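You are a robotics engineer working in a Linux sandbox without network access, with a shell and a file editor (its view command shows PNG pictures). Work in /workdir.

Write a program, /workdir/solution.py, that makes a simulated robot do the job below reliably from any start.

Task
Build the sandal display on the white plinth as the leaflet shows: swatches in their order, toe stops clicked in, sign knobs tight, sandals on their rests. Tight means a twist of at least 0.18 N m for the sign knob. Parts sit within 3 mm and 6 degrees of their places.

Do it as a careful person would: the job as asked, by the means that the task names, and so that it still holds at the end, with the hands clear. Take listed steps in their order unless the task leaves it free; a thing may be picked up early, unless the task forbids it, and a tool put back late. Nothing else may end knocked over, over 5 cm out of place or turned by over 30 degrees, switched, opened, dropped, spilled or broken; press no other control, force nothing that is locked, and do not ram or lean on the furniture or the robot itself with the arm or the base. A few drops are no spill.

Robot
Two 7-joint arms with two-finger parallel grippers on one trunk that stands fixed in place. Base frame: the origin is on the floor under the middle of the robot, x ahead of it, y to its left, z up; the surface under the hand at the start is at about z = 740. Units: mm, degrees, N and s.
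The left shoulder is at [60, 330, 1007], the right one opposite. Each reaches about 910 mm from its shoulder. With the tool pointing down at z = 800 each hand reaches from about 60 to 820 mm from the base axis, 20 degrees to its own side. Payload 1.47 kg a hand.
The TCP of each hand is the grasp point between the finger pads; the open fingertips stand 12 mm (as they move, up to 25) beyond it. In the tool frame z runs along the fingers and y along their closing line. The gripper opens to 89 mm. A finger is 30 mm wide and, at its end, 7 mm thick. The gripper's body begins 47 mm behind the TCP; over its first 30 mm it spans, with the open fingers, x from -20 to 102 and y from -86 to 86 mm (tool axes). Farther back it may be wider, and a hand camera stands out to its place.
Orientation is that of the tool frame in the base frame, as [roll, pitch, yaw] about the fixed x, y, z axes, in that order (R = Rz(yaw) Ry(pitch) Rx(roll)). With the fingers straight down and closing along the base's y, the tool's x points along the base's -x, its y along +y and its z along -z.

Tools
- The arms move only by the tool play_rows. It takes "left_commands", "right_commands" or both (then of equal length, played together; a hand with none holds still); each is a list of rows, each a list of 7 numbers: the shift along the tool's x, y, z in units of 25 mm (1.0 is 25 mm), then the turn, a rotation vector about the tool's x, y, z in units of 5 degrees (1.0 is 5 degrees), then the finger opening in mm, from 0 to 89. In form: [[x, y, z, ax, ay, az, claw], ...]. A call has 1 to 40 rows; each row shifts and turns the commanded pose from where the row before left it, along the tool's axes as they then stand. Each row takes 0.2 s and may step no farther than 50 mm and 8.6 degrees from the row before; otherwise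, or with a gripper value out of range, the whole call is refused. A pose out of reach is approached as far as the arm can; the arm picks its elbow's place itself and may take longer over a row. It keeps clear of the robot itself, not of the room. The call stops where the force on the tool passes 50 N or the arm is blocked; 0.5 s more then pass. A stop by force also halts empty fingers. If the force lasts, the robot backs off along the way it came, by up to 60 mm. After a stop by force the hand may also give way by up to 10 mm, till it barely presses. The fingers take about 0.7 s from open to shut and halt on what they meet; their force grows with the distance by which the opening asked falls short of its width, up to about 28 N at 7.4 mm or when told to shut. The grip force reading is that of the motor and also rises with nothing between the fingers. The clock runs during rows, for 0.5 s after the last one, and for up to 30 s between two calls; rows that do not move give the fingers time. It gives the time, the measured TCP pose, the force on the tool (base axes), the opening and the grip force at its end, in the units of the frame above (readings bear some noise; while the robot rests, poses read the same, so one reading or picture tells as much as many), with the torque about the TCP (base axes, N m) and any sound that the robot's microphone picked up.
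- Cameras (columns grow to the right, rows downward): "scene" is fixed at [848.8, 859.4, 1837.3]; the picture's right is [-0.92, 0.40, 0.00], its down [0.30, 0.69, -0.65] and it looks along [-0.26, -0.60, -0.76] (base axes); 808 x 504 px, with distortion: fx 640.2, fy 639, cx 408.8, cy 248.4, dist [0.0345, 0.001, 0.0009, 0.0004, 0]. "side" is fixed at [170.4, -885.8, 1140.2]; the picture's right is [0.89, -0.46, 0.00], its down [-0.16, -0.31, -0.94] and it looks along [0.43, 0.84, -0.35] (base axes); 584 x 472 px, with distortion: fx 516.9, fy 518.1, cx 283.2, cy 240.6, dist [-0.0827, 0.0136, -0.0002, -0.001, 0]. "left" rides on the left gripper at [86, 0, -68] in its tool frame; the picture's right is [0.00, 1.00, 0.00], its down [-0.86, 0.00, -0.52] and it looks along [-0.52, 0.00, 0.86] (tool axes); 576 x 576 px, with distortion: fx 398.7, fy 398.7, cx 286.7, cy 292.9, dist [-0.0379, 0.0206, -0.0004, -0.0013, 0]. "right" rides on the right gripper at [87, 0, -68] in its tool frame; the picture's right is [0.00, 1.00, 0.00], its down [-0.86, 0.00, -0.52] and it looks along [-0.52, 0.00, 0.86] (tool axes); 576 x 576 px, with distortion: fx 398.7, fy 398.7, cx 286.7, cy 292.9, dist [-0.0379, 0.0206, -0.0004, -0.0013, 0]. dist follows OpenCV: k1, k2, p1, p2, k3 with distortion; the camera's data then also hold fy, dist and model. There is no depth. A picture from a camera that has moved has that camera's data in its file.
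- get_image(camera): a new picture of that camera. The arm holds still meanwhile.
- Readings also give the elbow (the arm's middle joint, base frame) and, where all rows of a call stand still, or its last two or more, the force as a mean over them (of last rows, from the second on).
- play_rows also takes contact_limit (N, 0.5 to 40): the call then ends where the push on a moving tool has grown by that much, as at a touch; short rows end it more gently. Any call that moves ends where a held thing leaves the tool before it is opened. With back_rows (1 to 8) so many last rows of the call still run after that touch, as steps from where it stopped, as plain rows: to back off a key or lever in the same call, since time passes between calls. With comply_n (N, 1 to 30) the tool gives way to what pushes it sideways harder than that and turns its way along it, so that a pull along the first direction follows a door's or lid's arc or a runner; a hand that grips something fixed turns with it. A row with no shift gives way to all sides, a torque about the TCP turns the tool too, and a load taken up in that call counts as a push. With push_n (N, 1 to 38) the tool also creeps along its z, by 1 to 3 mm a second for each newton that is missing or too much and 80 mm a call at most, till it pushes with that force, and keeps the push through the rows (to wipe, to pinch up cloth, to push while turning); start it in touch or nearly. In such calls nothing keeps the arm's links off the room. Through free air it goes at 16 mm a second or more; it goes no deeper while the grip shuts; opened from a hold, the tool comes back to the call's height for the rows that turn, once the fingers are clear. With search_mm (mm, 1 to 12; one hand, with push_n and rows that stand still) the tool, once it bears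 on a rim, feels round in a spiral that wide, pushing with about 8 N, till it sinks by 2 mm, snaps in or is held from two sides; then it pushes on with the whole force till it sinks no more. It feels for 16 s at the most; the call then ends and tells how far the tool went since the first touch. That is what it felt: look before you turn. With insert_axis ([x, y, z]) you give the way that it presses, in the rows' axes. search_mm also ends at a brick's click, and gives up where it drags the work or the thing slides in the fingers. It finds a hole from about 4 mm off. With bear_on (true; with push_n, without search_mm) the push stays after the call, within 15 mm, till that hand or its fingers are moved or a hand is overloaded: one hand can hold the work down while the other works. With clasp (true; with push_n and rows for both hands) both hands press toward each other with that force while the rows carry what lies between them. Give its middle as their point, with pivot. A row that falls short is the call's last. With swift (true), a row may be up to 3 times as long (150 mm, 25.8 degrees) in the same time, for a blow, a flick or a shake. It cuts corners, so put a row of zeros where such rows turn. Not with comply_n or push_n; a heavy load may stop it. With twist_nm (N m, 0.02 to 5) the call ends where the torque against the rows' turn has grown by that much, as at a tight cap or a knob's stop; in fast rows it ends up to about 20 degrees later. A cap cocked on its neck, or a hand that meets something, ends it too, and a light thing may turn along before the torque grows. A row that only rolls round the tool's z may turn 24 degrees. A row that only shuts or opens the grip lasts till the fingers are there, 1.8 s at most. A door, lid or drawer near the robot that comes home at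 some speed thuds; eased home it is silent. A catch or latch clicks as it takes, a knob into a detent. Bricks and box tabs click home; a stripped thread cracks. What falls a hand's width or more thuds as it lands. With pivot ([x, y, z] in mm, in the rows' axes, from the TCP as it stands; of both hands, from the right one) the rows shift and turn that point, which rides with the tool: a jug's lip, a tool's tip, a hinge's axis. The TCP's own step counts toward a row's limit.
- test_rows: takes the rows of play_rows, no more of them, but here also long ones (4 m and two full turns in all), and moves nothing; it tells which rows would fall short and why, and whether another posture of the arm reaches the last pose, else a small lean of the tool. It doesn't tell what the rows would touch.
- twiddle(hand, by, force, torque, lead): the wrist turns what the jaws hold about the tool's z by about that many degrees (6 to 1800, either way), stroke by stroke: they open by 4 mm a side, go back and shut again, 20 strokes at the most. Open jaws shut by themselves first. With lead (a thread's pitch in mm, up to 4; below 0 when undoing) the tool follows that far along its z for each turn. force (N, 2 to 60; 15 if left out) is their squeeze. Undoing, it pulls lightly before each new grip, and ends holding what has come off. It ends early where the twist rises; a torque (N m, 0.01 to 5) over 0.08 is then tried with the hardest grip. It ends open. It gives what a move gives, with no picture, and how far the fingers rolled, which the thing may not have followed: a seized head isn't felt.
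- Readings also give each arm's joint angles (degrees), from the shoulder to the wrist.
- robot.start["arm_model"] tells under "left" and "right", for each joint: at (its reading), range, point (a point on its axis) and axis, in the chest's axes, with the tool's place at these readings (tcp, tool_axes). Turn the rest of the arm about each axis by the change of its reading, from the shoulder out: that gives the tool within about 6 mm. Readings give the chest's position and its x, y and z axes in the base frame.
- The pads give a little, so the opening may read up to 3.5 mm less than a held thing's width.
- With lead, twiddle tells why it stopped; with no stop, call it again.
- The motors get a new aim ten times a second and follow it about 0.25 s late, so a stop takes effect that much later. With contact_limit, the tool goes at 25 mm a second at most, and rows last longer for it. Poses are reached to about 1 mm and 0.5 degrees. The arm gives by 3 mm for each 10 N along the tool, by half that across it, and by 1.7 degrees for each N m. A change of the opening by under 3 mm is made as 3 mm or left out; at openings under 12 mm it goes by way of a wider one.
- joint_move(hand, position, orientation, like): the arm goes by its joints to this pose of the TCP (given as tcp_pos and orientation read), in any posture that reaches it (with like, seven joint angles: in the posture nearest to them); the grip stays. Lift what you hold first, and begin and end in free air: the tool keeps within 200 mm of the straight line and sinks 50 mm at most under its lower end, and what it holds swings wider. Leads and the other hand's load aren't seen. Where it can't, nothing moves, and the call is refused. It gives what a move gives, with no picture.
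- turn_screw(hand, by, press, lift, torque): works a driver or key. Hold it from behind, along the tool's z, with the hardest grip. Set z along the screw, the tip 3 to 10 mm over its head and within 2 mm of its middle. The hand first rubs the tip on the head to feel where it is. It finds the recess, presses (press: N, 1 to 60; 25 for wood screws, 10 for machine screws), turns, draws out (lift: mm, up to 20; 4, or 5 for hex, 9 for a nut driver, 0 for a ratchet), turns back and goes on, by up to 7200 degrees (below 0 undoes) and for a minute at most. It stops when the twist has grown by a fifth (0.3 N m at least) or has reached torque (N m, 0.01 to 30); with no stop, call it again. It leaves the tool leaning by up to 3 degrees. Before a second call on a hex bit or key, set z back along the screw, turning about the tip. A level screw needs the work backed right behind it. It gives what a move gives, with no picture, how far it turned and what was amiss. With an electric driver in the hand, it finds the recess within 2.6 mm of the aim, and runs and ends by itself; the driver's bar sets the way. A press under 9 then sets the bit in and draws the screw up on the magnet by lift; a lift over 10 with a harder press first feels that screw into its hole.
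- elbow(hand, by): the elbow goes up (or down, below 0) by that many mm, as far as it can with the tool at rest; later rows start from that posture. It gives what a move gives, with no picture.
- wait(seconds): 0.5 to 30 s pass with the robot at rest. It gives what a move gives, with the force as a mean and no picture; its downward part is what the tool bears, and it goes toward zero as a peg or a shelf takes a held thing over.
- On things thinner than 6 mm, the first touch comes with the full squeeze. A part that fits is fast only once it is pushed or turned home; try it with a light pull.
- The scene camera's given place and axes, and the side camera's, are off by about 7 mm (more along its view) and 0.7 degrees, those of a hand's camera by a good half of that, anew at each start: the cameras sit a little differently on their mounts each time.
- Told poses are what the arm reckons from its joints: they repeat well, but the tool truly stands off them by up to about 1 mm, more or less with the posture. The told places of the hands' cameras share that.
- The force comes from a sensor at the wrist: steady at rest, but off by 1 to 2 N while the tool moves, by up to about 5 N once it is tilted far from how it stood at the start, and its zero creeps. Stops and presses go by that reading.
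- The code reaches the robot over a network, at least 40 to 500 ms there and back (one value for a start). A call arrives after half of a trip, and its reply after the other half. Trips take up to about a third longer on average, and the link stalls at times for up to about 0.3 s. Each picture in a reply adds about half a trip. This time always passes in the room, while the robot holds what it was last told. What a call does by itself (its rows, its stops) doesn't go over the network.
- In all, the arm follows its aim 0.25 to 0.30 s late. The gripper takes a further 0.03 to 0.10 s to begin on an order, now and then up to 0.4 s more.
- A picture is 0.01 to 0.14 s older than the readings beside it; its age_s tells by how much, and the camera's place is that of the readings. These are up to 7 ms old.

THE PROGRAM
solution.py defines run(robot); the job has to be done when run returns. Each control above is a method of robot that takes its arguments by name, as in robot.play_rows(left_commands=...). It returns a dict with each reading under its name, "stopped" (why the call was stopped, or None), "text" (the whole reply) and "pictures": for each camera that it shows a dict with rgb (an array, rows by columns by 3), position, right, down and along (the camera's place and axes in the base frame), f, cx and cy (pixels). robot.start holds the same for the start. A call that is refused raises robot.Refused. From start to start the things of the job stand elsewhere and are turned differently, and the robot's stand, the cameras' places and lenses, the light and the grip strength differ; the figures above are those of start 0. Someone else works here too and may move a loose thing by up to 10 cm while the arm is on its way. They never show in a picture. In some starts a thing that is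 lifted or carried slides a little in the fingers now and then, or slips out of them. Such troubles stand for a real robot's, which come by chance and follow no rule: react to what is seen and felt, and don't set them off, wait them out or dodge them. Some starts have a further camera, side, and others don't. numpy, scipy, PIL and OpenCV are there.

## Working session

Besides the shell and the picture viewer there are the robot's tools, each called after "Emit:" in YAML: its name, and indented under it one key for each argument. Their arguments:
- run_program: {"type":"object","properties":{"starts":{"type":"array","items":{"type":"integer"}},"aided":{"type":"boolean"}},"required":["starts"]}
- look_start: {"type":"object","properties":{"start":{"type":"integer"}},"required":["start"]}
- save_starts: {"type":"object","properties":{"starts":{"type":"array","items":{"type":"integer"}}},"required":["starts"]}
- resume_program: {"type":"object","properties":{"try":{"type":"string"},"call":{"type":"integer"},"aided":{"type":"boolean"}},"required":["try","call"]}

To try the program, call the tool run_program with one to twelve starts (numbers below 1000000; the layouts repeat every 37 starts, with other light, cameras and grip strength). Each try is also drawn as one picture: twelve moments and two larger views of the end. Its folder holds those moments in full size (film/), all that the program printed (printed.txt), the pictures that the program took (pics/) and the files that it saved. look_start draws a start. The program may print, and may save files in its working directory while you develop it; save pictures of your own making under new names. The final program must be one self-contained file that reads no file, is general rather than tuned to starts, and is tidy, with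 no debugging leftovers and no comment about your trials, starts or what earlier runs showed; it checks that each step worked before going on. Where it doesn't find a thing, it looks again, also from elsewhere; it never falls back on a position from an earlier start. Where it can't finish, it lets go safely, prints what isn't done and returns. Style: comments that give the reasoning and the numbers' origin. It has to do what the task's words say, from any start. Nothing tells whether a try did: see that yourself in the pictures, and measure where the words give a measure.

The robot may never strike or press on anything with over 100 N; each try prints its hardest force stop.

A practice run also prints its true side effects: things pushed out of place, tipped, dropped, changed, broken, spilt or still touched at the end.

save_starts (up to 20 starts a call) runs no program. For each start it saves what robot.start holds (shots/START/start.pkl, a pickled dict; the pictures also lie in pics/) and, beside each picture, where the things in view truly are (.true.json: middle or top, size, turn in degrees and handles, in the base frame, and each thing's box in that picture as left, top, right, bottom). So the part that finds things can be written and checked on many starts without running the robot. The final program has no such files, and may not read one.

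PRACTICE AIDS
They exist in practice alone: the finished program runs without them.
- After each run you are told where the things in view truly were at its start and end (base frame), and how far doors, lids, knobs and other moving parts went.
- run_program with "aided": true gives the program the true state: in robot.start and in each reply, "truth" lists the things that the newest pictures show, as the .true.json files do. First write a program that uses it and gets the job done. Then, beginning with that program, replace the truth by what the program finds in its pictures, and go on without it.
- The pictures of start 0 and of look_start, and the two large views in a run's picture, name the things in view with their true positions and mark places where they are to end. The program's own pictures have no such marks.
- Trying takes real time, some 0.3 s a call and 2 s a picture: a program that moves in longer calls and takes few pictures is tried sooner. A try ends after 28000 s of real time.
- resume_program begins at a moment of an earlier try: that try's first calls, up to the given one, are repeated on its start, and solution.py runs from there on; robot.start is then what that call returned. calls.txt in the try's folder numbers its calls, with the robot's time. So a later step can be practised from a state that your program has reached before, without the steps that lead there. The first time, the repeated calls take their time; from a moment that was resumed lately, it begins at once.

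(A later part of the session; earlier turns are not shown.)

Emit:
run_program:
  starts: [299,301,302,304,305,306,308,310,312]
  aided: true

```text
start 299: the program ran to its end; ended at 1720 s after 1009 calls; force stops 0; side effects: none; picture: runs/037_start299/film.png
truly, at the start (base frame, mm): yellow leather swatch middle [662.0, -238.0, 761.0], turned 138.0 degrees; black leather swatch middle [636.0, -420.0, 761.0], turned -84.0 degrees; green leather swatch middle [698.0, -323.0, 756.0], turned -100.0 degrees; red leather swatch middle [565.0, -459.0, 752.0], turned -70.0 degrees; blue leather swatch middle [646.0, -283.0, 761.0], turned -174.0 degrees; ticket holder middle [497.0, -466.0, 757.0], turned -25.0 degrees; display ticket middle [353.0, 402.0, 773.0], turned -90.0 degrees; short post middle [515.0, 405.0, 787.0], turned 90.0 degrees; shoe rest middle [464.0, 320.0, 781.0], turned -180.0 degrees; sign pole middle [570.0, 405.0, 853.0], turned 90.0 degrees; chalk two-strap sandal middle [465.0, 216.0, 774.0], turned -180.0 degrees; long post middle [515.0, -415.0, 802.0], turned 90.0 degrees; shoe rest middle [464.0, -330.0, 781.0], turned -180.0 degrees; sign pole middle [570.0, -415.0, 853.0], turned 90.0 degrees; chalk two-strap sandal middle [465.0, -225.0, 774.0], turned -180.0 degrees; display sign middle [653.0, 300.0, 777.0], turned -90.0 degrees
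truly, at the end (base frame, mm): yellow leather swatch middle [370.0, 118.0, 769.0], turned 136.0 degrees; black leather swatch middle [416.0, 118.0, 769.0], turned -83.0 degrees; green leather swatch middle [462.0, 118.0, 769.0], turned -84.0 degrees; red leather swatch middle [507.0, 118.0, 769.0], turned -71.0 degrees; blue leather swatch middle [554.0, 118.0, 769.0], turned -172.0 degrees; ticket holder middle [362.0, -119.0, 770.0], turned 90.0 degrees; display ticket middle [362.0, -119.0, 793.0], turned -90.0 degrees; short post middle [494.0, 46.0, 802.0], turned 90.0 degrees; shoe rest middle [472.0, 46.0, 839.0], turned -180.0 degrees; sign pole middle [635.0, 113.0, 868.0], turned 89.0 degrees; chalk two-strap sandal middle [487.0, 46.0, 872.0], turned 179.0 degrees; long post middle [493.0, -55.0, 817.0], turned 90.0 degrees; shoe rest middle [471.0, -55.0, 869.0], turned 180.0 degrees; sign pole middle [635.0, -122.0, 868.0], turned 89.0 degrees; chalk two-strap sandal middle [487.0, -56.0, 902.0], turned 180.0 degrees; display sign middle [635.0, -5.0, 928.0], turned -90.0 degrees
The left sign knob is tight, at 0.25 N m after 6.1 turns.
The right sign knob is tight, at 0.24 N m after 6.3 turns.
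DONE cpu 137 t 1720 calls 1009

start 301: the program ran to its end; ended at 2095 s after 1134 calls; force stops 0; side effects: none; picture: runs/037_start301/film.png
truly, at the start (base frame, mm): yellow leather swatch middle [603.0, -145.0, 761.0], turned 90.0 degrees; black leather swatch middle [663.0, -341.0, 753.0], turned 90.0 degrees; green leather swatch middle [579.0, -291.0, 761.0], turned 172.0 degrees; red leather swatch middle [648.0, -205.0, 756.0], turned -108.0 degrees; blue leather swatch middle [665.0, -261.0, 753.0], turned 94.0 degrees; ticket holder middle [294.0, -348.0, 762.0], turned 127.0 degrees; display ticket middle [303.0, 452.0, 773.0], turned -90.0 degrees; short post middle [465.0, 455.0, 787.0], turned 90.0 degrees; shoe rest middle [414.0, 370.0, 781.0], turned -180.0 degrees; sign pole middle [520.0, 455.0, 853.0], turned 90.0 degrees; chalk two-strap sandal middle [415.0, 266.0, 774.0], turned -180.0 degrees; long post middle [465.0, -365.0, 802.0], turned 90.0 degrees; shoe rest middle [414.0, -280.0, 781.0], turned -180.0 degrees; sign pole middle [520.0, -365.0, 853.0], turned 90.0 degrees; chalk two-strap sandal middle [415.0, -175.0, 774.0], turned -180.0 degrees; display sign middle [603.0, 350.0, 777.0], turned -90.0 degrees
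truly, at the end (base frame, mm): yellow leather swatch middle [320.0, 167.0, 769.0], turned 96.0 degrees; black leather swatch middle [366.0, 168.0, 769.0], turned -174.0 degrees; green leather swatch middle [413.0, 168.0, 769.0], turned 166.0 degrees; red leather swatch middle [458.0, 168.0, 769.0], turned -94.0 degrees; blue leather swatch middle [505.0, 167.0, 769.0], turned 78.0 degrees; ticket holder middle [314.0, -69.0, 770.0], turned 90.0 degrees; display ticket middle [314.0, -69.0, 793.0], turned -90.0 degrees; short post middle [444.0, 95.0, 802.0], turned 90.0 degrees; shoe rest middle [422.0, 95.0, 839.0], turned -180.0 degrees; sign pole middle [585.0, 163.0, 867.0], turned 89.0 degrees; chalk two-strap sandal middle [438.0, 94.0, 872.0], turned 180.0 degrees; long post middle [444.0, -5.0, 817.0], turned 90.0 degrees; shoe rest middle [421.0, -5.0, 869.0], turned 180.0 degrees; sign pole middle [584.0, -73.0, 867.0], turned 88.0 degrees; chalk two-strap sandal middle [437.0, -4.0, 902.0], turned -179.0 degrees; display sign middle [585.0, 45.0, 928.0], turned -90.0 degrees
Setback: the left sign knob is not where it was.
Setback: the left sign knob is not where it was.
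The left sign knob is tight, at 0.25 N m after 6.1 turns.
The right sign knob is tight, at 0.25 N m after 6.2 turns.
DONE cpu 172 t 2095 calls 1134

start 302: the program ran to its end; ended at 1910 s after 1261 calls; force stops 0; side effects: none; picture: runs/037_start302/film.png
truly, at the start (base frame, mm): yellow leather swatch middle [731.0, -208.0, 761.0], turned 18.0 degrees; black leather swatch middle [811.0, -248.0, 753.0], turned -88.0 degrees; green leather swatch middle [714.0, -427.0, 761.0], turned -1.0 degrees; red leather swatch middle [784.0, -415.0, 761.0], turned -152.0 degrees; blue leather swatch middle [753.0, -307.0, 761.0], turned 90.0 degrees; ticket holder middle [475.0, -436.0, 762.0], turned -118.0 degrees; display ticket middle [453.0, 402.0, 773.0], turned -90.0 degrees; short post middle [615.0, 405.0, 787.0], turned 90.0 degrees; shoe rest middle [564.0, 320.0, 781.0], turned -180.0 degrees; sign pole middle [670.0, 405.0, 853.0], turned 90.0 degrees; chalk two-strap sandal middle [565.0, 216.0, 774.0], turned -180.0 degrees; long post middle [615.0, -415.0, 802.0], turned 90.0 degrees; shoe rest middle [564.0, -330.0, 781.0], turned -180.0 degrees; sign pole middle [670.0, -415.0, 853.0], turned 90.0 degrees; chalk two-strap sandal middle [549.0, -234.0, 774.0], turned -173.0 degrees; display sign middle [720.0, 327.0, 777.0], turned 85.0 degrees
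truly, at the end (base frame, mm): yellow leather swatch middle [469.0, 117.0, 769.0], turned 23.0 degrees; black leather swatch middle [516.0, 117.0, 769.0], turned -153.0 degrees; green leather swatch middle [561.0, 118.0, 769.0], turned 106.0 degrees; red leather swatch middle [607.0, 117.0, 769.0], turned -148.0 degrees; blue leather swatch middle [654.0, 117.0, 769.0], turned 92.0 degrees; ticket holder middle [463.0, -119.0, 770.0], turned -90.0 degrees; display ticket middle [462.0, -119.0, 793.0], turned -90.0 degrees; short post middle [594.0, 45.0, 802.0], turned 90.0 degrees; shoe rest middle [571.0, 45.0, 839.0], turned -180.0 degrees; sign pole middle [733.0, 113.0, 867.0], turned 87.0 degrees; chalk two-strap sandal middle [587.0, 46.0, 872.0], turned 180.0 degrees; long post middle [593.0, -56.0, 817.0], turned 90.0 degrees; shoe rest middle [571.0, -55.0, 869.0], turned -180.0 degrees; sign pole middle [734.0, -123.0, 867.0], turned 87.0 degrees; chalk two-strap sandal middle [586.0, -55.0, 902.0], turned -179.0 degrees; display sign middle [735.0, -5.0, 928.0], turned 90.0 degrees
Setback: the long post did not come along.
The left sign knob is tight, at 0.27 N m after 6.1 turns.
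The right sign knob is tight, at 0.23 N m after 6.6 turns.
DONE cpu 143 t 1910 calls 1261

start 304: the program ran to its end; ended at 1258 s after 823 calls; force stops 0; side effects: none; picture: runs/037_start304/film.png
truly, at the start (base frame, mm): yellow leather swatch middle [612.0, -91.0, 761.0], turned 21.0 degrees; black leather swatch middle [698.0, -265.0, 752.0], turned -13.0 degrees; green leather swatch middle [629.0, -317.0, 761.0], turned -100.0 degrees; red leather swatch middle [657.0, -79.0, 761.0], turned -99.0 degrees; blue leather swatch middle [653.0, -207.0, 761.0], turned 90.0 degrees; ticket holder middle [407.0, -309.0, 762.0], turned 179.0 degrees; display ticket middle [353.0, 502.0, 773.0], turned -90.0 degrees; short post middle [515.0, 505.0, 787.0], turned 90.0 degrees; shoe rest middle [464.0, 420.0, 781.0], turned -180.0 degrees; sign pole middle [570.0, 505.0, 853.0], turned 90.0 degrees; chalk two-strap sandal middle [493.0, 307.0, 774.0], turned -4.0 degrees; long post middle [515.0, -315.0, 802.0], turned 90.0 degrees; shoe rest middle [464.0, -230.0, 781.0], turned -180.0 degrees; sign pole middle [570.0, -315.0, 853.0], turned 90.0 degrees; chalk two-strap sandal middle [465.0, -125.0, 774.0], turned -180.0 degrees; display sign middle [653.0, 400.0, 777.0], turned -90.0 degrees
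truly, at the end (base frame, mm): yellow leather swatch middle [370.0, 217.0, 769.0], turned 16.0 degrees; black leather swatch middle [416.0, 218.0, 769.0], turned -2.0 degrees; green leather swatch middle [462.0, 217.0, 769.0], turned -106.0 degrees; red leather swatch middle [508.0, 218.0, 769.0], turned -65.0 degrees; blue leather swatch middle [554.0, 217.0, 769.0], turned -158.0 degrees; ticket holder middle [362.0, -18.0, 770.0], turned 90.0 degrees; display ticket middle [363.0, -18.0, 793.0], turned -89.0 degrees; short post middle [494.0, 145.0, 802.0], turned 90.0 degrees; shoe rest middle [472.0, 146.0, 839.0], turned 180.0 degrees; sign pole middle [634.0, 213.0, 867.0], turned 88.0 degrees; chalk two-strap sandal middle [489.0, 145.0, 872.0], turned 179.0 degrees; long post middle [493.0, 45.0, 817.0], turned 90.0 degrees; shoe rest middle [471.0, 45.0, 869.0], turned -180.0 degrees; sign pole middle [634.0, -23.0, 867.0], turned 88.0 degrees; chalk two-strap sandal middle [487.0, 45.0, 902.0], turned -179.0 degrees; display sign middle [635.0, 95.0, 928.0], turned -90.0 degrees
The left sign knob is tight, at 0.26 N m after 6.1 turns.
The right sign knob is tight, at 0.29 N m after 6.2 turns.
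DONE cpu 117 t 1258 calls 823

start 305: the program ran to its end; ended at 1728 s after 1104 calls; force stops 0; side effects: none; picture: runs/037_start305/film.png
truly, at the start (base frame, mm): yellow leather swatch middle [703.0, -95.0, 761.0], turned 90.0 degrees; black leather swatch middle [748.0, -347.0, 752.0], turned -36.0 degrees; green leather swatch middle [727.0, -147.0, 761.0], turned -97.0 degrees; red leather swatch middle [672.0, -260.0, 761.0], turned 136.0 degrees; blue leather swatch middle [670.0, -140.0, 761.0], turned -178.0 degrees; ticket holder middle [402.0, -327.0, 762.0], turned -33.0 degrees; display ticket middle [403.0, 502.0, 773.0], turned -90.0 degrees; short post middle [565.0, 505.0, 787.0], turned 90.0 degrees; shoe rest middle [514.0, 420.0, 781.0], turned -180.0 degrees; sign pole middle [620.0, 505.0, 853.0], turned 90.0 degrees; chalk two-strap sandal middle [515.0, 316.0, 774.0], turned -180.0 degrees; long post middle [565.0, -315.0, 802.0], turned 90.0 degrees; shoe rest middle [514.0, -230.0, 781.0], turned -180.0 degrees; sign pole middle [620.0, -315.0, 853.0], turned 90.0 degrees; chalk two-strap sandal middle [476.0, -132.0, 774.0], turned 175.0 degrees; display sign middle [703.0, 400.0, 777.0], turned -90.0 degrees
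truly, at the end (base frame, mm): yellow leather swatch middle [421.0, 219.0, 769.0], turned 87.0 degrees; black leather swatch middle [466.0, 219.0, 769.0], turned -9.0 degrees; green leather swatch middle [512.0, 218.0, 769.0], turned -85.0 degrees; red leather swatch middle [557.0, 218.0, 769.0], turned -144.0 degrees; blue leather swatch middle [603.0, 218.0, 769.0], turned -177.0 degrees; ticket holder middle [413.0, -18.0, 770.0], turned -90.0 degrees; display ticket middle [413.0, -19.0, 793.0], turned -90.0 degrees; short post middle [544.0, 146.0, 802.0], turned 90.0 degrees; shoe rest middle [522.0, 145.0, 839.0], turned -180.0 degrees; sign pole middle [684.0, 213.0, 867.0], turned 88.0 degrees; chalk two-strap sandal middle [538.0, 145.0, 872.0], turned 179.0 degrees; long post middle [544.0, 46.0, 817.0], turned 90.0 degrees; shoe rest middle [521.0, 46.0, 869.0], turned -180.0 degrees; sign pole middle [684.0, -22.0, 867.0], turned 88.0 degrees; chalk two-strap sandal middle [538.0, 46.0, 902.0], turned -179.0 degrees; display sign middle [684.0, 96.0, 928.0], turned -90.0 degrees
The left sign knob is tight, at 0.25 N m after 6.1 turns.
The right sign knob is tight, at 0.25 N m after 6.2 turns.
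DONE cpu 113 t 1728 calls 1104

start 306: the program ran to its end; ended at 2051 s after 1324 calls; force stops 0; side effects: none; picture: runs/037_start306/film.png
truly, at the start (base frame, mm): yellow leather swatch middle [780.0, 110.0, 761.0], turned -166.0 degrees; black leather swatch middle [799.0, -387.0, 752.0], turned 137.0 degrees; green leather swatch middle [753.0, -201.0, 761.0], turned 90.0 degrees; red leather swatch middle [479.0, -409.0, 752.0], turned -110.0 degrees; blue leather swatch middle [777.0, -255.0, 761.0], turned 36.0 degrees; ticket holder middle [615.0, -428.0, 752.0], turned -9.0 degrees; display ticket middle [453.0, 452.0, 773.0], turned -90.0 degrees; short post middle [615.0, 455.0, 787.0], turned 90.0 degrees; shoe rest middle [564.0, 370.0, 781.0], turned -180.0 degrees; sign pole middle [670.0, 455.0, 853.0], turned 90.0 degrees; chalk two-strap sandal middle [565.0, 266.0, 774.0], turned -180.0 degrees; long post middle [615.0, -365.0, 802.0], turned 90.0 degrees; shoe rest middle [564.0, -280.0, 781.0], turned -180.0 degrees; sign pole middle [670.0, -365.0, 853.0], turned 90.0 degrees; chalk two-strap sandal middle [527.0, -182.0, 774.0], turned -176.0 degrees; display sign middle [753.0, 350.0, 777.0], turned -90.0 degrees
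truly, at the end (base frame, mm): yellow leather swatch middle [470.0, 168.0, 769.0], turned -164.0 degrees; black leather swatch middle [517.0, 168.0, 769.0], turned 149.0 degrees; green leather swatch middle [563.0, 168.0, 769.0], turned 98.0 degrees; red leather swatch middle [609.0, 168.0, 769.0], turned -89.0 degrees; blue leather swatch middle [655.0, 167.0, 769.0], turned 40.0 degrees; ticket holder middle [464.0, -70.0, 770.0], turned 90.0 degrees; display ticket middle [464.0, -70.0, 793.0], turned -90.0 degrees; short post middle [595.0, 95.0, 802.0], turned 90.0 degrees; shoe rest middle [573.0, 94.0, 839.0], turned 180.0 degrees; sign pole middle [735.0, 162.0, 867.0], turned 88.0 degrees; chalk two-strap sandal middle [590.0, 92.0, 872.0], turned 179.0 degrees; long post middle [594.0, -5.0, 817.0], turned 90.0 degrees; shoe rest middle [571.0, -5.0, 869.0], turned 180.0 degrees; sign pole middle [734.0, -73.0, 867.0], turned 179.0 degrees; chalk two-strap sandal middle [589.0, -6.0, 902.0], turned 180.0 degrees; display sign middle [734.0, 44.0, 928.0], turned -90.0 degrees
Setback: the left sign pole has slipped out.
The left sign knob is tight, at 0.28 N m after 6.2 turns.
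The right sign knob is tight, at 0.27 N m after 6.2 turns.
DONE cpu 136 t 2051 calls 1324

start 308: the program ran to its end; ended at 1184 s after 809 calls; force stops 0; side effects: none; picture: runs/037_start308/film.png
truly, at the start (base frame, mm): yellow leather swatch middle [568.0, -431.0, 761.0], turned 11.0 degrees; black leather swatch middle [621.0, -264.0, 761.0], turned 0.0 degrees; green leather swatch middle [560.0, -259.0, 761.0], turned 73.0 degrees; red leather swatch middle [648.0, -322.0, 756.0], turned -174.0 degrees; blue leather swatch middle [632.0, -422.0, 761.0], turned -156.0 degrees; ticket holder middle [302.0, -410.0, 762.0], turned -90.0 degrees; display ticket middle [303.0, 402.0, 773.0], turned -90.0 degrees; short post middle [465.0, 405.0, 787.0], turned 90.0 degrees; shoe rest middle [414.0, 320.0, 781.0], turned -180.0 degrees; sign pole middle [520.0, 405.0, 853.0], turned 90.0 degrees; chalk two-strap sandal middle [381.0, 211.0, 774.0], turned 171.0 degrees; long post middle [465.0, -415.0, 802.0], turned 90.0 degrees; shoe rest middle [414.0, -330.0, 781.0], turned -180.0 degrees; sign pole middle [520.0, -415.0, 853.0], turned 90.0 degrees; chalk two-strap sandal middle [415.0, -225.0, 774.0], turned -180.0 degrees; display sign middle [603.0, 300.0, 777.0], turned -90.0 degrees
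truly, at the end (base frame, mm): yellow leather swatch middle [325.0, 107.0, 769.0], turned 8.0 degrees; black leather swatch middle [371.0, 107.0, 769.0], turned -4.0 degrees; green leather swatch middle [417.0, 108.0, 769.0], turned 68.0 degrees; red leather swatch middle [463.0, 107.0, 769.0], turned -176.0 degrees; blue leather swatch middle [509.0, 107.0, 769.0], turned -156.0 degrees; ticket holder middle [319.0, -129.0, 770.0], turned -90.0 degrees; display ticket middle [320.0, -129.0, 793.0], turned -90.0 degrees; short post middle [449.0, 34.0, 802.0], turned 90.0 degrees; shoe rest middle [427.0, 34.0, 839.0], turned -180.0 degrees; sign pole middle [589.0, 103.0, 867.0], turned 90.0 degrees; chalk two-strap sandal middle [382.0, 212.0, 774.0], turned 171.0 degrees; long post middle [449.0, -66.0, 817.0], turned 90.0 degrees; shoe rest middle [426.0, -66.0, 869.0], turned -180.0 degrees; sign pole middle [563.0, -6.0, 771.0], turned -54.0 degrees; chalk two-strap sandal middle [416.0, -225.0, 774.0], turned -180.0 degrees; display sign middle [603.0, 300.0, 777.0], turned -90.0 degrees
Setback: the left arm did not get there: stopped in row 4 (left hand): the held thing left the tool; the commanded pose is now the measured one.
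Setback: the left arm finds no way aside.
Setback: the left arm finds no way aside.
Setback: no grip brings the right sign pole to its place.
Setback: no grip brings the right sign pole to its place.
Setback: no grip brings the right sign pole to its place.
Setback: no grip brings the right sign pole to its place.
Setback: no grip brings the right sign pole to its place.
Setback: no grip brings the right sign pole to its place.
FAILED at 15 right sign pole: Trouble('no grip brings the right sign pole to its place') cpu 155 t 1184 calls 809

start 310: the program ran to its end; ended at 1923 s after 1100 calls; force stops 0; side effects: none; picture: runs/037_start310/film.png
truly, at the start (base frame, mm): yellow leather swatch middle [703.0, -95.0, 761.0], turned 90.0 degrees; black leather swatch middle [415.0, -81.0, 761.0], turned -93.0 degrees; green leather swatch middle [717.0, -218.0, 761.0], turned -8.0 degrees; red leather swatch middle [747.0, -358.0, 752.0], turned -46.0 degrees; blue leather swatch middle [467.0, -327.0, 761.0], turned 124.0 degrees; ticket holder middle [390.0, -330.0, 762.0], turned 17.0 degrees; display ticket middle [403.0, 502.0, 773.0], turned -90.0 degrees; short post middle [565.0, 505.0, 787.0], turned 90.0 degrees; shoe rest middle [514.0, 420.0, 781.0], turned -180.0 degrees; sign pole middle [620.0, 505.0, 853.0], turned 90.0 degrees; chalk two-strap sandal middle [515.0, 316.0, 774.0], turned -180.0 degrees; long post middle [565.0, -315.0, 802.0], turned 90.0 degrees; shoe rest middle [514.0, -230.0, 781.0], turned -180.0 degrees; sign pole middle [620.0, -315.0, 853.0], turned 90.0 degrees; chalk two-strap sandal middle [513.0, -149.0, 774.0], turned 1.0 degrees; display sign middle [703.0, 400.0, 777.0], turned -90.0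 degrees
truly, at the end (base frame, mm): yellow leather swatch middle [421.0, 219.0, 769.0], turned 93.0 degrees; black leather swatch middle [467.0, 218.0, 769.0], turned -93.0 degrees; green leather swatch middle [512.0, 219.0, 769.0], turned 8.0 degrees; red leather swatch middle [557.0, 219.0, 769.0], turned -33.0 degrees; blue leather swatch middle [605.0, 218.0, 769.0], turned 155.0 degrees; ticket holder middle [413.0, -19.0, 770.0], turned 90.0 degrees; display ticket middle [413.0, -19.0, 793.0], turned -90.0 degrees; short post middle [544.0, 145.0, 802.0], turned 90.0 degrees; shoe rest middle [522.0, 146.0, 839.0], turned -180.0 degrees; sign pole middle [684.0, 214.0, 867.0], turned 87.0 degrees; chalk two-strap sandal middle [538.0, 145.0, 872.0], turned -180.0 degrees; long post middle [544.0, 46.0, 817.0], turned 90.0 degrees; shoe rest middle [521.0, 46.0, 869.0], turned -180.0 degrees; sign pole middle [684.0, -22.0, 867.0], turned 87.0 degrees; chalk two-strap sandal middle [537.0, 45.0, 902.0], turned -179.0 degrees; display sign middle [685.0, 95.0, 928.0], turned -90.0 degrees
Setback: the fingers did not get the left sign knob.
The left sign knob is tight, at 0.25 N m after 6.2 turns.
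The right sign knob is tight, at 0.25 N m after 6.1 turns.
DONE cpu 144 t 1923 calls 1100

start 312: the program ran to its end; ended at 2150 s after 1209 calls; force stops 0; side effects: none; picture: runs/037_start312/film.png
truly, at the start (base frame, mm): yellow leather swatch middle [781.0, -90.0, 761.0], turned -79.0 degrees; black leather swatch middle [799.0, -272.0, 752.0], turned -73.0 degrees; green leather swatch middle [753.0, -201.0, 761.0], turned 90.0 degrees; red leather swatch middle [816.0, -333.0, 753.0], turned -93.0 degrees; blue leather swatch middle [738.0, -286.0, 761.0], turned -83.0 degrees; ticket holder middle [437.0, -414.0, 752.0], turned 177.0 degrees; display ticket middle [453.0, 452.0, 773.0], turned -90.0 degrees; short post middle [615.0, 455.0, 787.0], turned 90.0 degrees; shoe rest middle [564.0, 370.0, 781.0], turned -180.0 degrees; sign pole middle [670.0, 455.0, 853.0], turned 90.0 degrees; chalk two-strap sandal middle [565.0, 266.0, 774.0], turned -180.0 degrees; long post middle [615.0, -365.0, 802.0], turned 90.0 degrees; shoe rest middle [564.0, -280.0, 781.0], turned -180.0 degrees; sign pole middle [670.0, -365.0, 853.0], turned 90.0 degrees; chalk two-strap sandal middle [594.0, -165.0, 774.0], turned -180.0 degrees; display sign middle [753.0, 350.0, 777.0], turned -90.0 degrees
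truly, at the end (base frame, mm): yellow leather swatch middle [471.0, 168.0, 769.0], turned -71.0 degrees; black leather swatch middle [516.0, 168.0, 769.0], turned -58.0 degrees; green leather swatch middle [563.0, 168.0, 769.0], turned 120.0 degrees; red leather swatch middle [608.0, 168.0, 769.0], turned -151.0 degrees; blue leather swatch middle [655.0, 168.0, 769.0], turned -72.0 degrees; ticket holder middle [463.0, -69.0, 770.0], turned -90.0 degrees; display ticket middle [464.0, -70.0, 793.0], turned -90.0 degrees; short post middle [594.0, 95.0, 802.0], turned 90.0 degrees; shoe rest middle [572.0, 95.0, 839.0], turned 180.0 degrees; sign pole middle [734.0, 163.0, 867.0], turned 88.0 degrees; chalk two-strap sandal middle [589.0, 94.0, 872.0], turned 180.0 degrees; long post middle [594.0, -4.0, 817.0], turned 90.0 degrees; shoe rest middle [571.0, -5.0, 869.0], turned -180.0 degrees; sign pole middle [734.0, -73.0, 867.0], turned 88.0 degrees; chalk two-strap sandal middle [588.0, -5.0, 902.0], turned -179.0 degrees; display sign middle [734.0, 46.0, 928.0], turned -90.0 degrees
The left sign knob is tight, at 0.25 N m after 6.1 turns.
The right sign knob is tight, at 0.26 N m after 6.4 turns.
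DONE cpu 148 t 2150 calls 1209
```

```bash
cd /workdir; cat /tmp/last.py; python /tmp/last.py $(ls runs | grep ^037)
```

```text
exec(open('/workdir/dev/lib.py').read())
for run in sys.argv[1:]:
    D=run_data(run); kit=D['final']['kit']; last={}
    for v in D['views']:
        for t in v['truth'] or []:
            c=apply(inverse(kit),np.array(t['centre']))
            if abs(c[1])<150: last[(t['name'],c[1]>0 if any(k in t['name'] for k in ('rest','pole','sandal')) else 0)]=(v['call'],c.round(1),t['tilt'],t['yaw'])
    print(run, ' | '.join('%s %s t%d y%d'%(k[0].split()[-1],x[1],x[2],x[3]) for k,x in sorted(last.items()) if 'swatch' not in k[0]))
037_start299 sandal [ -7.4 -50.8 137.4] t15 y180 | sandal [ -7.5  51.2 107.4] t15 y179 | sign [140.5   0.2 163.6] t0 y-90 | ticket [-132.3 -113.9   28.3] t0 y-90 | post [ -1.3 -49.9  52.4] t2 y90 | rest [-23.4 -49.9 104.4] t5 y180 | rest [-22.4  51.1  74.3] t5 y-180 | post [-0.4 51.1 37.4] t2 y90 | pole [ 140.6 -116.8  103.6] t0 y89 | pole [140.5 118.2 103.5] t0 y89 | holder [-132.2 -113.9    5.3] t0 y90
037_start301 sandal [ -8.  -48.9 137.4] t15 y-179 | sandal [ -7.1  49.1 107.4] t15 y180 | sign [140.    0.2 163.4] t0 y-90 | ticket [-131.  -114.    28.4] t0 y-90 | post [ -1.  -49.9  52.4] t2 y90 | rest [-24.  -49.9 104.4] t5 y180 | rest [-23.   50.1  74.4] t5 y-180 | post [-1.  50.1 37.4] t2 y90 | pole [ 139.  -117.9  102.5] t0 y88 | pole [139.9 118.1 102.4] t0 y89 | holder [-131.  -114.     5.4] t0 y90
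037_start302 sandal [ -9.  -50.3 137.3] t15 y-179 | sandal [ -8.   50.7 107.3] t15 y180 | sign [140.   -0.3 163.3] t0 y90 | ticket [-133.  -114.3   28.3] t2 y-90 | post [ -2.  -51.3  52.3] t2 y90 | rest [-24.  -50.3 104.3] t5 y-180 | rest [-24.   49.7  74.3] t5 y-180 | post [-1.  49.7 37.3] t2 y90 | pole [ 139.  -118.3  102.3] t0 y87 | pole [138.  117.7 102.3] t0 y87 | holder [-132.  -114.3    5.3] t0 y-90
037_start304 sandal [ -8.1 -49.8 137.4] t15 y-179 | sandal [ -6.2  50.2 107.3] t15 y179 | sign [139.8   0.4 163.3] t0 y-90 | ticket [-132.1 -112.9   28.4] t0 y-89 | post [ -2.1 -49.8  52.4] t2 y90 | rest [-24.1 -49.8 104.4] t5 y-180 | rest [-23.2  51.2  74.3] t5 y180 | post [-1.2 50.2 37.3] t2 y90 | pole [ 138.9 -117.6  102.4] t0 y88 | pole [138.7 118.4 102.3] t0 y88 | holder [-133.1 -112.9    5.4] t0 y90
037_start305 sandal [ -7.4 -49.5 137.7] t15 y-179 | sandal [ -7.4  49.5 107.6] t15 y179 | sign [138.6   0.6 163.6] t0 y-90 | ticket [-132.4 -114.5   28.7] t0 y-90 | post [ -1.4 -49.5  52.7] t2 y90 | rest [-24.4 -49.5 104.7] t5 y-180 | rest [-23.4  49.5  74.6] t5 y-180 | post [-1.4 50.5 37.6] t2 y90 | pole [ 138.6 -117.4  102.7] t0 y88 | pole [138.6 117.6 102.6] t0 y88 | holder [-132.4 -113.5    5.7] t0 y-90
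037_start306 sandal [ -7.9 -50.1 137.1] t15 y180 | sandal [ -7.2  47.9 107.2] t15 y179 | sign [137.    0.3 163. ] t0 y-90 | ticket [-132.8 -114.3   28.1] t0 y-90 | post [ -3.  -49.   52.1] t2 y90 | rest [-25.9 -49.1 104.1] t5 y180 | rest [-24.2  49.9  74.2] t5 y180 | post [-2.2 51.  37.2] t2 y90 | pole [ 137.3 -116.7  101.9] t0 y179 | pole [137.6 118.3 102.1] t0 y88 | holder [-132.8 -114.3    5.1] t0 y90
037_start308 ticket [-130.3 -114.1   28.5] t2 y-90 | post [ -1.3 -51.1  52.5] t2 y90 | rest [-24.4 -51.1 104.5] t5 y-180 | rest [-23.3  48.9  74.5] t5 y-180 | post [-1.3 48.9 37.5] t2 y90 | pole [ 134.6 -110.1  179.6] t5 y90 | pole [112.7   8.9   6.6] t90 y-54 | holder [-131.3 -114.1    5.5] t0 y-90
037_start310 sandal [ -8.2 -50.4 137. ] t15 y-179 | sandal [ -7.3  49.6 107. ] t15 y-180 | sign [139.8  -0.3 163. ] t0 y-90 | ticket [-132.1 -114.6   28. ] t0 y-90 | post [ -1.2 -49.4  52. ] t2 y90 | rest [-24.2 -49.5 104. ] t5 y-180 | rest [-23.3  50.5  74. ] t5 y-180 | post [-1.2 49.5 37. ] t2 y90 | pole [ 138.9 -117.3  102. ] t0 y87 | pole [138.7 118.7 102. ] t0 y87 | holder [-132.1 -114.6    5. ] t0 y90
037_start312 sandal [ -7.  -49.4 137.4] t15 y-179 | sandal [ -6.1  49.6 107.5] t15 y180 | sign [138.9   1.7 163.6] t0 y-90 | ticket [-130.8 -114.4   28.3] t0 y-90 | post [ -0.9 -48.3  52.5] t2 y90 | rest [-24.  -49.4 104.4] t5 y-180 | rest [-23.   50.6  74.5] t5 y180 | post [-1.  50.7 37.6] t2 y90 | pole [ 139.1 -117.3  102.5] t0 y88 | pole [138.9 118.7 102.8] t0 y88 | holder [-131.8 -113.4    5.3] t0 y-90
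```

```bash
cd /workdir; grep -n "" runs/037_start308/log.txt | sed -n '/===== 14/,$p' | cut -c1-220 | head -120
```

```text
309: 638  916 ===== 14 left sign pole
310: 643  925     > elbow  ['right hand out of reach, approached as far as the arm can: row 1']
311: 643  925 untwist right [-170.   33.  140.  117.  -20.   89.   83.] 7.0
312: 649  932 plinth 0.68 [ 0.2  0.1 -0. ] -0.02
313: 649  932 miss left sign pole 299.2 -13.9 0.0 {err [0.2 0.8 0. ] tilt 0/0 yaw 0/90}
314: 652  939     > elbow  ['right hand out of reach, approached as far as the arm can: row 1']
315: 652  939 untwist right [-169.   33.  140.  116.  -21.   90.   67.] 9.0
316: 653  939 plan left sign pole left 7.2 grip 12 [ 12.7   0.  132. ] 30 open 28.0 headings -60 -75 way True
317: 657  945 confirm left sign pole 0.56 925.3 [-0.5  0.1 -0. ] [-0.1  0.2  0.1]
318: 659  950 gripped left sign pole 11.9 12 {err [0.1 1.1 0. ] tilt 0/0 yaw -90/90}
319: 663  954 in hand left sign pole 0.61 0.63 724 sunk -0.2 0.1 {err [ 0.8  0.5 -0. ] tilt 0/1 yaw -90/90} {err [0.1 0.5 0.2] tilt 0/1 yaw -90/90}
320: 668  961   touch 20.2 of 27 [ 0.2  0.1 20.2] [ 0.1  0.2 -0.6]
321: 669  964   seated -0.0 [ 0.4  0.4 -0. ] [-0.1  0.3  0.2]
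322: 672  966 confirm left sign pole 0.65 903.3 [0.2 0.2 0.2] [-0.2 -0.1 -0.7]
323: 672  966 miss left sign pole 0.6 0.2 0.8 {err [-0.   0.4  0.1] tilt 0/0 yaw -91/90}
324: 672  966 ===== 15 right sign pole
325: 672  966 untwist right [-169.   33.  140.  116.  -21.   90.   67.] 8.0
326: 678  974 plinth 0.74 [ 0.6 -0.3 -0. ] 0.01
327: 678  974 miss right sign pole 299.2 -14.0 0.0 {err [-0.4  0.8 -0.1] tilt 0/0 yaw 0/90}
328: 680  980 untwist right [-169.   33.  140.  116.  -21.   90.   67.] 9.0
329: 681  980 plan right sign pole right 6.8 grip 12 [ 12.7   0.  132. ] 30 open 28.0 headings -66 -63 way True
330: 684  985 confirm right sign pole 0.53 812.51 [ 0.9 -0.   0.1] [-0.1 -0.3  0.3]
331: 686  989 gripped right sign pole 11.9 12 {err [-0.1  0.9 -0. ] tilt 0/0 yaw -90/90}
332: 690  994 in hand right sign pole 0.64 0.64 607 sunk -0.4 0.2 {err [-0.7  0.6 -0.4] tilt 0/1 yaw -90/91} {err [0.  0.7 0. ] tilt 0/1 yaw -90/91}
333: 695 1001   touch 20.6 of 27 [ 0.6 -0.4 20.6] [0.2 0.3 0.4]
334: 696 1003   seated -0.3 [ 0.4 -0.5 -0.3] [-0.1  0.1  1.7]
335: 699 1006 confirm right sign pole 0.48 816.86 [2.3 0.  0. ] [-0.1 -0.8  1.2]
336: 705 1013 examine right sign pole [('right sign pole', 0.55, 0)]
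337: 705 1013 doubles [106.  11.]
338: 705 1013 located right sign pole (array([ 139.7, -118.3,  104.1]), 0.3, -84.4, '{err [1.1 0.5 1.5] tilt 0/0 yaw -84/91}')
339: 705 1013 miss right sign pole 2.0 1.6 5.6 {err [1.1 0.5 1.5] tilt 0/0 yaw -84/91}
340: 706 1013 plan right sign pole right 2.7 grip 12 [-12.7   0.  132. ] 30 open 28.0 headings -102 -106 way True
341: 710 1019 confirm right sign pole 0.56 204.45 [ 0.8 -1.7  0. ] [-0.6 -0.3  1.1]
342: 716 1028 gripped right sign pole 12.9 12 {err [ 1.4 -0.2  1.5] tilt 1/0 yaw -83/91}
343: 720 1031 in hand right sign pole 0.51 0.46 272 sunk -3.5 2.3 {err [-0.7  0.3  2.1] tilt 0/4 yaw -89/90} {err [-0.4  0.5  5.6] tilt 2/4 yaw -89/90}
344: 721 1033   slid by touch 17.52
345: 724 1037   touch 21.4 of 27 [ 0.5 -0.6 21.4] [ 0.3 -0.4  0.3]
346: 726 1056     > play_rows  ['the right tool went since the first touch: [0.2, -0.4, 0.0]']
347: 726 1056   seated 10.9 [ 1.2  0.1 10.9] [-1.1  0.3  9.2]
348: 728 1058 in hand right sign pole 0.38 0.43 384 sunk -0.2 1.9 {err [ -0.6   0.7 -15.8] tilt 0/5 yaw -90/90} {err [ -0.3   0.8 -15.6] tilt 2/5 yaw -90/90}
349: 738 1075 inspect right sign pole 0.32 0.51 {err [ -0.8   0.4 -15.9] tilt 0/5 yaw -90/90} {err [  1.   -3.3 -25.9] tilt 5/5 yaw -89/90}
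350: 745 1084   touch 21.2 of 27 [-0.1  0.1 21.2] [-0.3 -0.4  0. ]
351: 746 1086   seated 0.6 [-0.5  0.3  0.6] [-0.2 -0.5  0.7]
352: 749 1089 confirm right sign pole 0.06 186.01 [1.4 0.1 0. ] [ 0.1 -1.1 -0. ]
353: 755 1095 examine right sign pole [('right sign pole', 0.22, 2)]
354: 759 1104 examine right sign pole [('right sign pole', 0.17, 2)]
355: 768 1112 search right sign pole [(0.38, array([14., 18., 80.])), (0.36, array([ 38., -80., 117.])), (0.34, array([57., 18., 91.])), (0.34, array([-43.,  17.,  61.]))]
356: 774 1125 examine right sign pole [('right sign pole', 0.35, 75)]
357: 779 1134 examine right sign pole [('right sign pole', 0.32, 76)]
358: 782 1140     > elbow  ['right hand out of reach, approached as far as the arm can: row 1']
359: 782 1140 untwist right [-170.   33.  139.  117.  -20.   89.   70.] 6.0
360: 788 1150     > elbow  ['right hand out of reach, approached as far as the arm can: row 1']
361: 788 1150 untwist right [-167.   33.  138.  116.  -22.   90.   83.] 10.0
362: 791 1153 examine right sign pole [('right sign pole', 0.39, 74)]
363: 791 1153 doubles [12. 76.]
364: 791 1153 located right sign pole (array([-31.7, -80.9,  98.9]), 105.4, -96.6, '{err [-149.3  -79.1   92.4] tilt 105/90 yaw -97/-54}')
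365: 791 1153 miss right sign pole 174.2 -3.5 107.3 {err [-149.3  -79.1   92.4] tilt 105/90 yaw -97/-54}
366: 791 1153 meeting offers 0
367: 791 1153 TROUBLE no grip brings the right sign pole to its place
368: 791 1153 miss right sign pole 174.2 -3.5 107.3 {err [-149.3  -79.1   92.4] tilt 105/90 yaw -97/-54}
369: 791 1153 meeting offers 0
370: 791 1153 TROUBLE no grip brings the right sign pole to its place
371: 794 1160     > elbow  ['right hand out of reach, approached as far as the arm can: row 1']
372: 794 1160 untwist right [-170.   33.  140.  117.  -20.   89.  141.] 20.0
373: 800 1168 plinth 0.68 [  5.  -10.7  -0. ] -0.01
374: 800 1168 miss right sign pole 174.2 -3.6 107.3 {err [-144.3  -89.8   92.4] tilt 105/90 yaw -97/-54}
375: 800 1168 meeting offers 0
376: 800 1168 TROUBLE no grip brings the right sign pole to its place
377: 800 1168 miss right sign pole 174.2 -3.6 107.3 {err [-144.3  -89.8   92.4] tilt 105/90 yaw -97/-54}
378: 800 1168 meeting offers 0
379: 800 1168 TROUBLE no grip brings the right sign pole to its place
380: 803 1178     > elbow  ['right hand out of reach, approached as far as the arm can: row 1']
381: 803 1178 untwist right [-169.   33.  139.  116.  -21.   90.   67.] 15.0
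382: 809 1184 plinth 0.7 [-0.3 -0.3 -0. ] 0.03
383: 809 1184 miss right sign pole 174.2 -3.6 107.3 {err [-144.3  -89.8   92.4] tilt 105/90 yaw -97/-54}
384: 809 1184 meeting offers 0
385: 809 1184 TROUBLE no grip brings the right sign pole to its place
386: 809 1184 miss right sign pole 174.2 -3.6 107.3 {err [-144.3  -89.8   92.4] tilt 105/90 yaw -97/-54}
387: 809 1184 meeting offers 0
388: 809 1184 TROUBLE no grip brings the right sign pole to its place
389: 809 1184 Traceback (most recent call last):
390:  File "solution.py", line 3058, in run
391:    work()
392:    ~~~~^^
393:  File "solution.py", line 2890, in set_pole
394:    self.bring(self.poles[side], self.on_plinth(self.poles[side], POLE_X, side * POLE_Y, 0, 27, wobbly=True))
395:    ~~~~~~~~~~^^^^^^^^^^^^^^^^^^^^^^^^^^^^^^^^^^^^^^^^^^^^^^^^^^^^^^^^^^^^^^^^^^^^^^^^^^^^^^^^^^^^^^^^^^^^^^^
396:  File "solution.py", line 2651, in bring
397:    errand = self.next_errand(part, place, regripped)
398:  File "solution.py", line 2392, in next_errand
399:    raise Trouble(f'no grip brings the {part.name} to its place')
400:<run_path>.Trouble: no grip brings the right sign pole to its place
401:
```

```bash
cd /workdir; grep -n "=====\|TROUBLE\|untwist\|  > \|forearm\|plinth" runs/037_start308/log.txt | cut -c1-200 | head -70; cat /tmp/tr.py /tmp/j.py; python /tmp/tr.py 037_start308 "long post" | tail -12
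```

```text
1:   0    0 ===== 0 finding the plinth and the parts, and reading the leaflet
16:  92  159 ===== 1 swatch 1 of 5
29: 116  192 ===== 2 swatch 2 of 5
40: 146  242     > play_rows stopped in row 4 (right hand): it sank and bears again, or is held from two sides; the commanded pose is now the measured one ['the right tool went since the first touch: 
45: 149  245 ===== 3 swatch 3 of 5
58: 174  281 ===== 4 swatch 4 of 5
69: 199  319     > play_rows stopped in row 4 (right hand): it sank and bears again, or is held from two sides; the commanded pose is now the measured one ['the right tool went since the first touch: 
74: 202  322 ===== 5 swatch 5 of 5
87: 230  370 ===== 6 ticket holder
98: 254  406     > play_rows stopped in row 4 (right hand): it sank and bears again, or is held from two sides; the commanded pose is now the measured one ['the right tool went since the first touch: 
103: 257  408 ===== 7 ticket
112: 277  439     > play_rows stopped in row 4 (left hand): it sank and bears again, or is held from two sides; the commanded pose is now the measured one ['the left tool went since the first touch: [
119: 285  451 ===== 8 left post
129: 307  483 ===== 9 right post
137: 332  522     > elbow  ['left hand out of reach, approached as far as the arm can: row 1']
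138: 332  522 untwist left [-170.   32.  139.  116.  -20.   89.  141.] 40.0
143: 344  539 ===== 10 left shoe rest
148: 359  560     > play_rows stopped in row 4 (left hand): the held thing left the tool; the commanded pose is now the measured one []
149: 359  560 TROUBLE the left arm did not get there: stopped in row 4 (left hand): the held thing left the tool; the commanded pose is now the measured one
165: 403  633 untwist left [ 37. -31.  39. 150. -62.  32.  21.] -38.0
169: 406  633 untwist left [ 37. -31.  39. 150. -62.  32.  21.] -38.0
173: 409  633 untwist left [ 37. -31.  39. 150. -62.  32.  21.] -38.0
182: 428  657 untwist left [ 99. -35.  -1. 163. -77.  84. 128.] 5.0
189: 434  657 untwist left [ 99. -35.  -1. 163. -77.  84. 128.] 5.0
196: 440  657 untwist left [ 99. -35.  -1. 163. -77.  84. 128.] 5.0
202: 451  676 ===== 11 right shoe rest
210: 457  676 untwist left [ 98. -35.  -1. 163. -77.  83. 128.] -11.0
217: 463  676 untwist left [ 98. -35.  -1. 163. -77.  83. 128.] -11.0
224: 469  676 untwist left [ 98. -35.  -1. 163. -77.  83. 128.] -11.0
225: 469  676 TROUBLE the left arm finds no way aside
233: 475  676 untwist left [ 98. -35.  -1. 163. -77.  83. 128.] -11.0
240: 481  676 untwist left [ 98. -35.  -1. 163. -77.  83. 128.] -11.0
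247: 487  676 untwist left [ 98. -35.  -1. 163. -77.  83. 128.] -11.0
248: 487  676 TROUBLE the left arm finds no way aside
249: 490  692     > elbow  ['right hand out of reach, approached as far as the arm can: row 1']
250: 490  692 untwist right [-170.   33.  140.  116.  -21.   90.   66.] 8.0
251: 496  697 plinth 0.78 [ 0.3  0.1 -0. ] 0.01
253: 499  705 untwist right [-169.   33.  139.  116.  -21.   90.   66.] 8.0
262: 522  736 ===== 12 left toe stop
264: 525  743     > elbow  ['right hand out of reach, approached as far as the arm can: row 1']
265: 525  743 untwist right [-170.   33.  139.  117.  -21.   89.   56.] 5.0
277: 547  768 untwist right [-169.   33.  139.  117.  -21.   89.   56.] 5.0
278: 566  802     > play_rows  ['heard: snap']
280: 573  814     > elbow  ['right hand out of reach, approached as far as the arm can: row 1']
281: 573  814 untwist right [-168.   32.  139.  116.  -21.   90.   82.] 10.0
282: 573  814 untwist right [-168.   32.  139.  116.  -21.   90.   82.] 10.0
286: 576  817 ===== 13 right toe stop
288: 578  823 untwist right [-168.   32.  139.  116.  -21.   90.   82.] 10.0
300: 602  852     > elbow  ['right hand out of reach, approached as far as the arm can: row 1']
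301: 602  852 untwist right [-169.   33.  139.  116.  -21.   90.  141.] 22.0
302: 625  893     > play_rows  ['heard: snap']
304: 634  910     > elbow  ['right hand out of reach, approached as far as the arm can: row 1']
305: 634  910 untwist right [-170.   33.  140.  116.  -21.   90.   21.] 16.0
309: 638  916 ===== 14 left sign pole
310: 643  925     > elbow  ['right hand out of reach, approached as far as the arm can: row 1']
311: 643  925 untwist right [-170.   33.  140.  117.  -20.   89.   83.] 7.0
312: 649  932 plinth 0.68 [ 0.2  0.1 -0. ] -0.02
314: 652  939     > elbow  ['right hand out of reach, approached as far as the arm can: row 1']
315: 652  939 untwist right [-169.   33.  140.  116.  -21.   90.   67.] 9.0
324: 672  966 ===== 15 right sign pole
325: 672  966 untwist right [-169.   33.  140.  116.  -21.   90.   67.] 8.0
326: 678  974 plinth 0.74 [ 0.6 -0.3 -0. ] 0.01
328: 680  980 untwist right [-169.   33.  140.  116.  -21.   90.   67.] 9.0
346: 726 1056     > play_rows  ['the right tool went since the first touch: [0.2, -0.4, 0.0]']
358: 782 1140     > elbow  ['right hand out of reach, approached as far as the arm can: row 1']
359: 782 1140 untwist right [-170.   33.  139.  117.  -20.   89.   70.] 6.0
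360: 788 1150     > elbow  ['right hand out of reach, approached as far as the arm can: row 1']
361: 788 1150 untwist right [-167.   33.  138.  116.  -22.   90.   83.] 10.0
367: 791 1153 TROUBLE no grip brings the right sign pole to its place
370: 791 1153 TROUBLE no grip brings the right sign pole to its place
exec(open('/workdir/dev/lib.py').read())
D=run_data(sys.argv[1]); key=sys.argv[2]; last={}
for v in D['views']:
    for t in v['truth'] or []:
        if key in t['name']:
            c=np.array(t['centre']); k=t['name']
            if all(np.linalg.norm(c-p)>1.5 for p in last.get(k,[])[-2:]):
                print(v['call'],v['hand'],k,c,round(t['yaw']),round(t['tilt'])); last.setdefault(k,[]).append(c)
exec(open('/workdir/dev/lib.py').read())
D=run_data(sys.argv[1]); h=sys.argv[2]; a,b=int(sys.argv[3]),int(sys.argv[4])
if len(sys.argv)>5: print(D['start']['arm_model'][h]['range'], D['start']['arm_model'][h]['at'])
last=None
for call,name,args,r in D['moves']:
    if a<=call<=b and (h+'_commands' in args or args.get('hand')==h):
        R=Rotation.from_euler('xyz',r[h+'_orientation'],degrees=True).as_matrix(); hd,tl=heading_and_tilt(pose(R=R))
        j=np.round(r[h+'_joint angles']).astype(int).tolist()
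        if last is None or np.abs(np.array(j)-last).max()>6: print(call,name[:5],len(args.get(h+'_commands',[])),np.round(r[h+'_tcp_pos']).astype(int).tolist(),'hd',round(hd),'tilt',tl[:2].round().astype(int).tolist(),j,np.round(r[h+'_elbow']).astype(int).tolist()); last=np.array(j)
6 left long post [ 465. -415.  802.] 90 0
321 left long post [445. -54. 848.] 90 1
341 right long post [445. -55. 816.] 90 0
720 right long post [445. -58. 842.] 90 8
728 right long post [449. -66. 817.] 90 2
```

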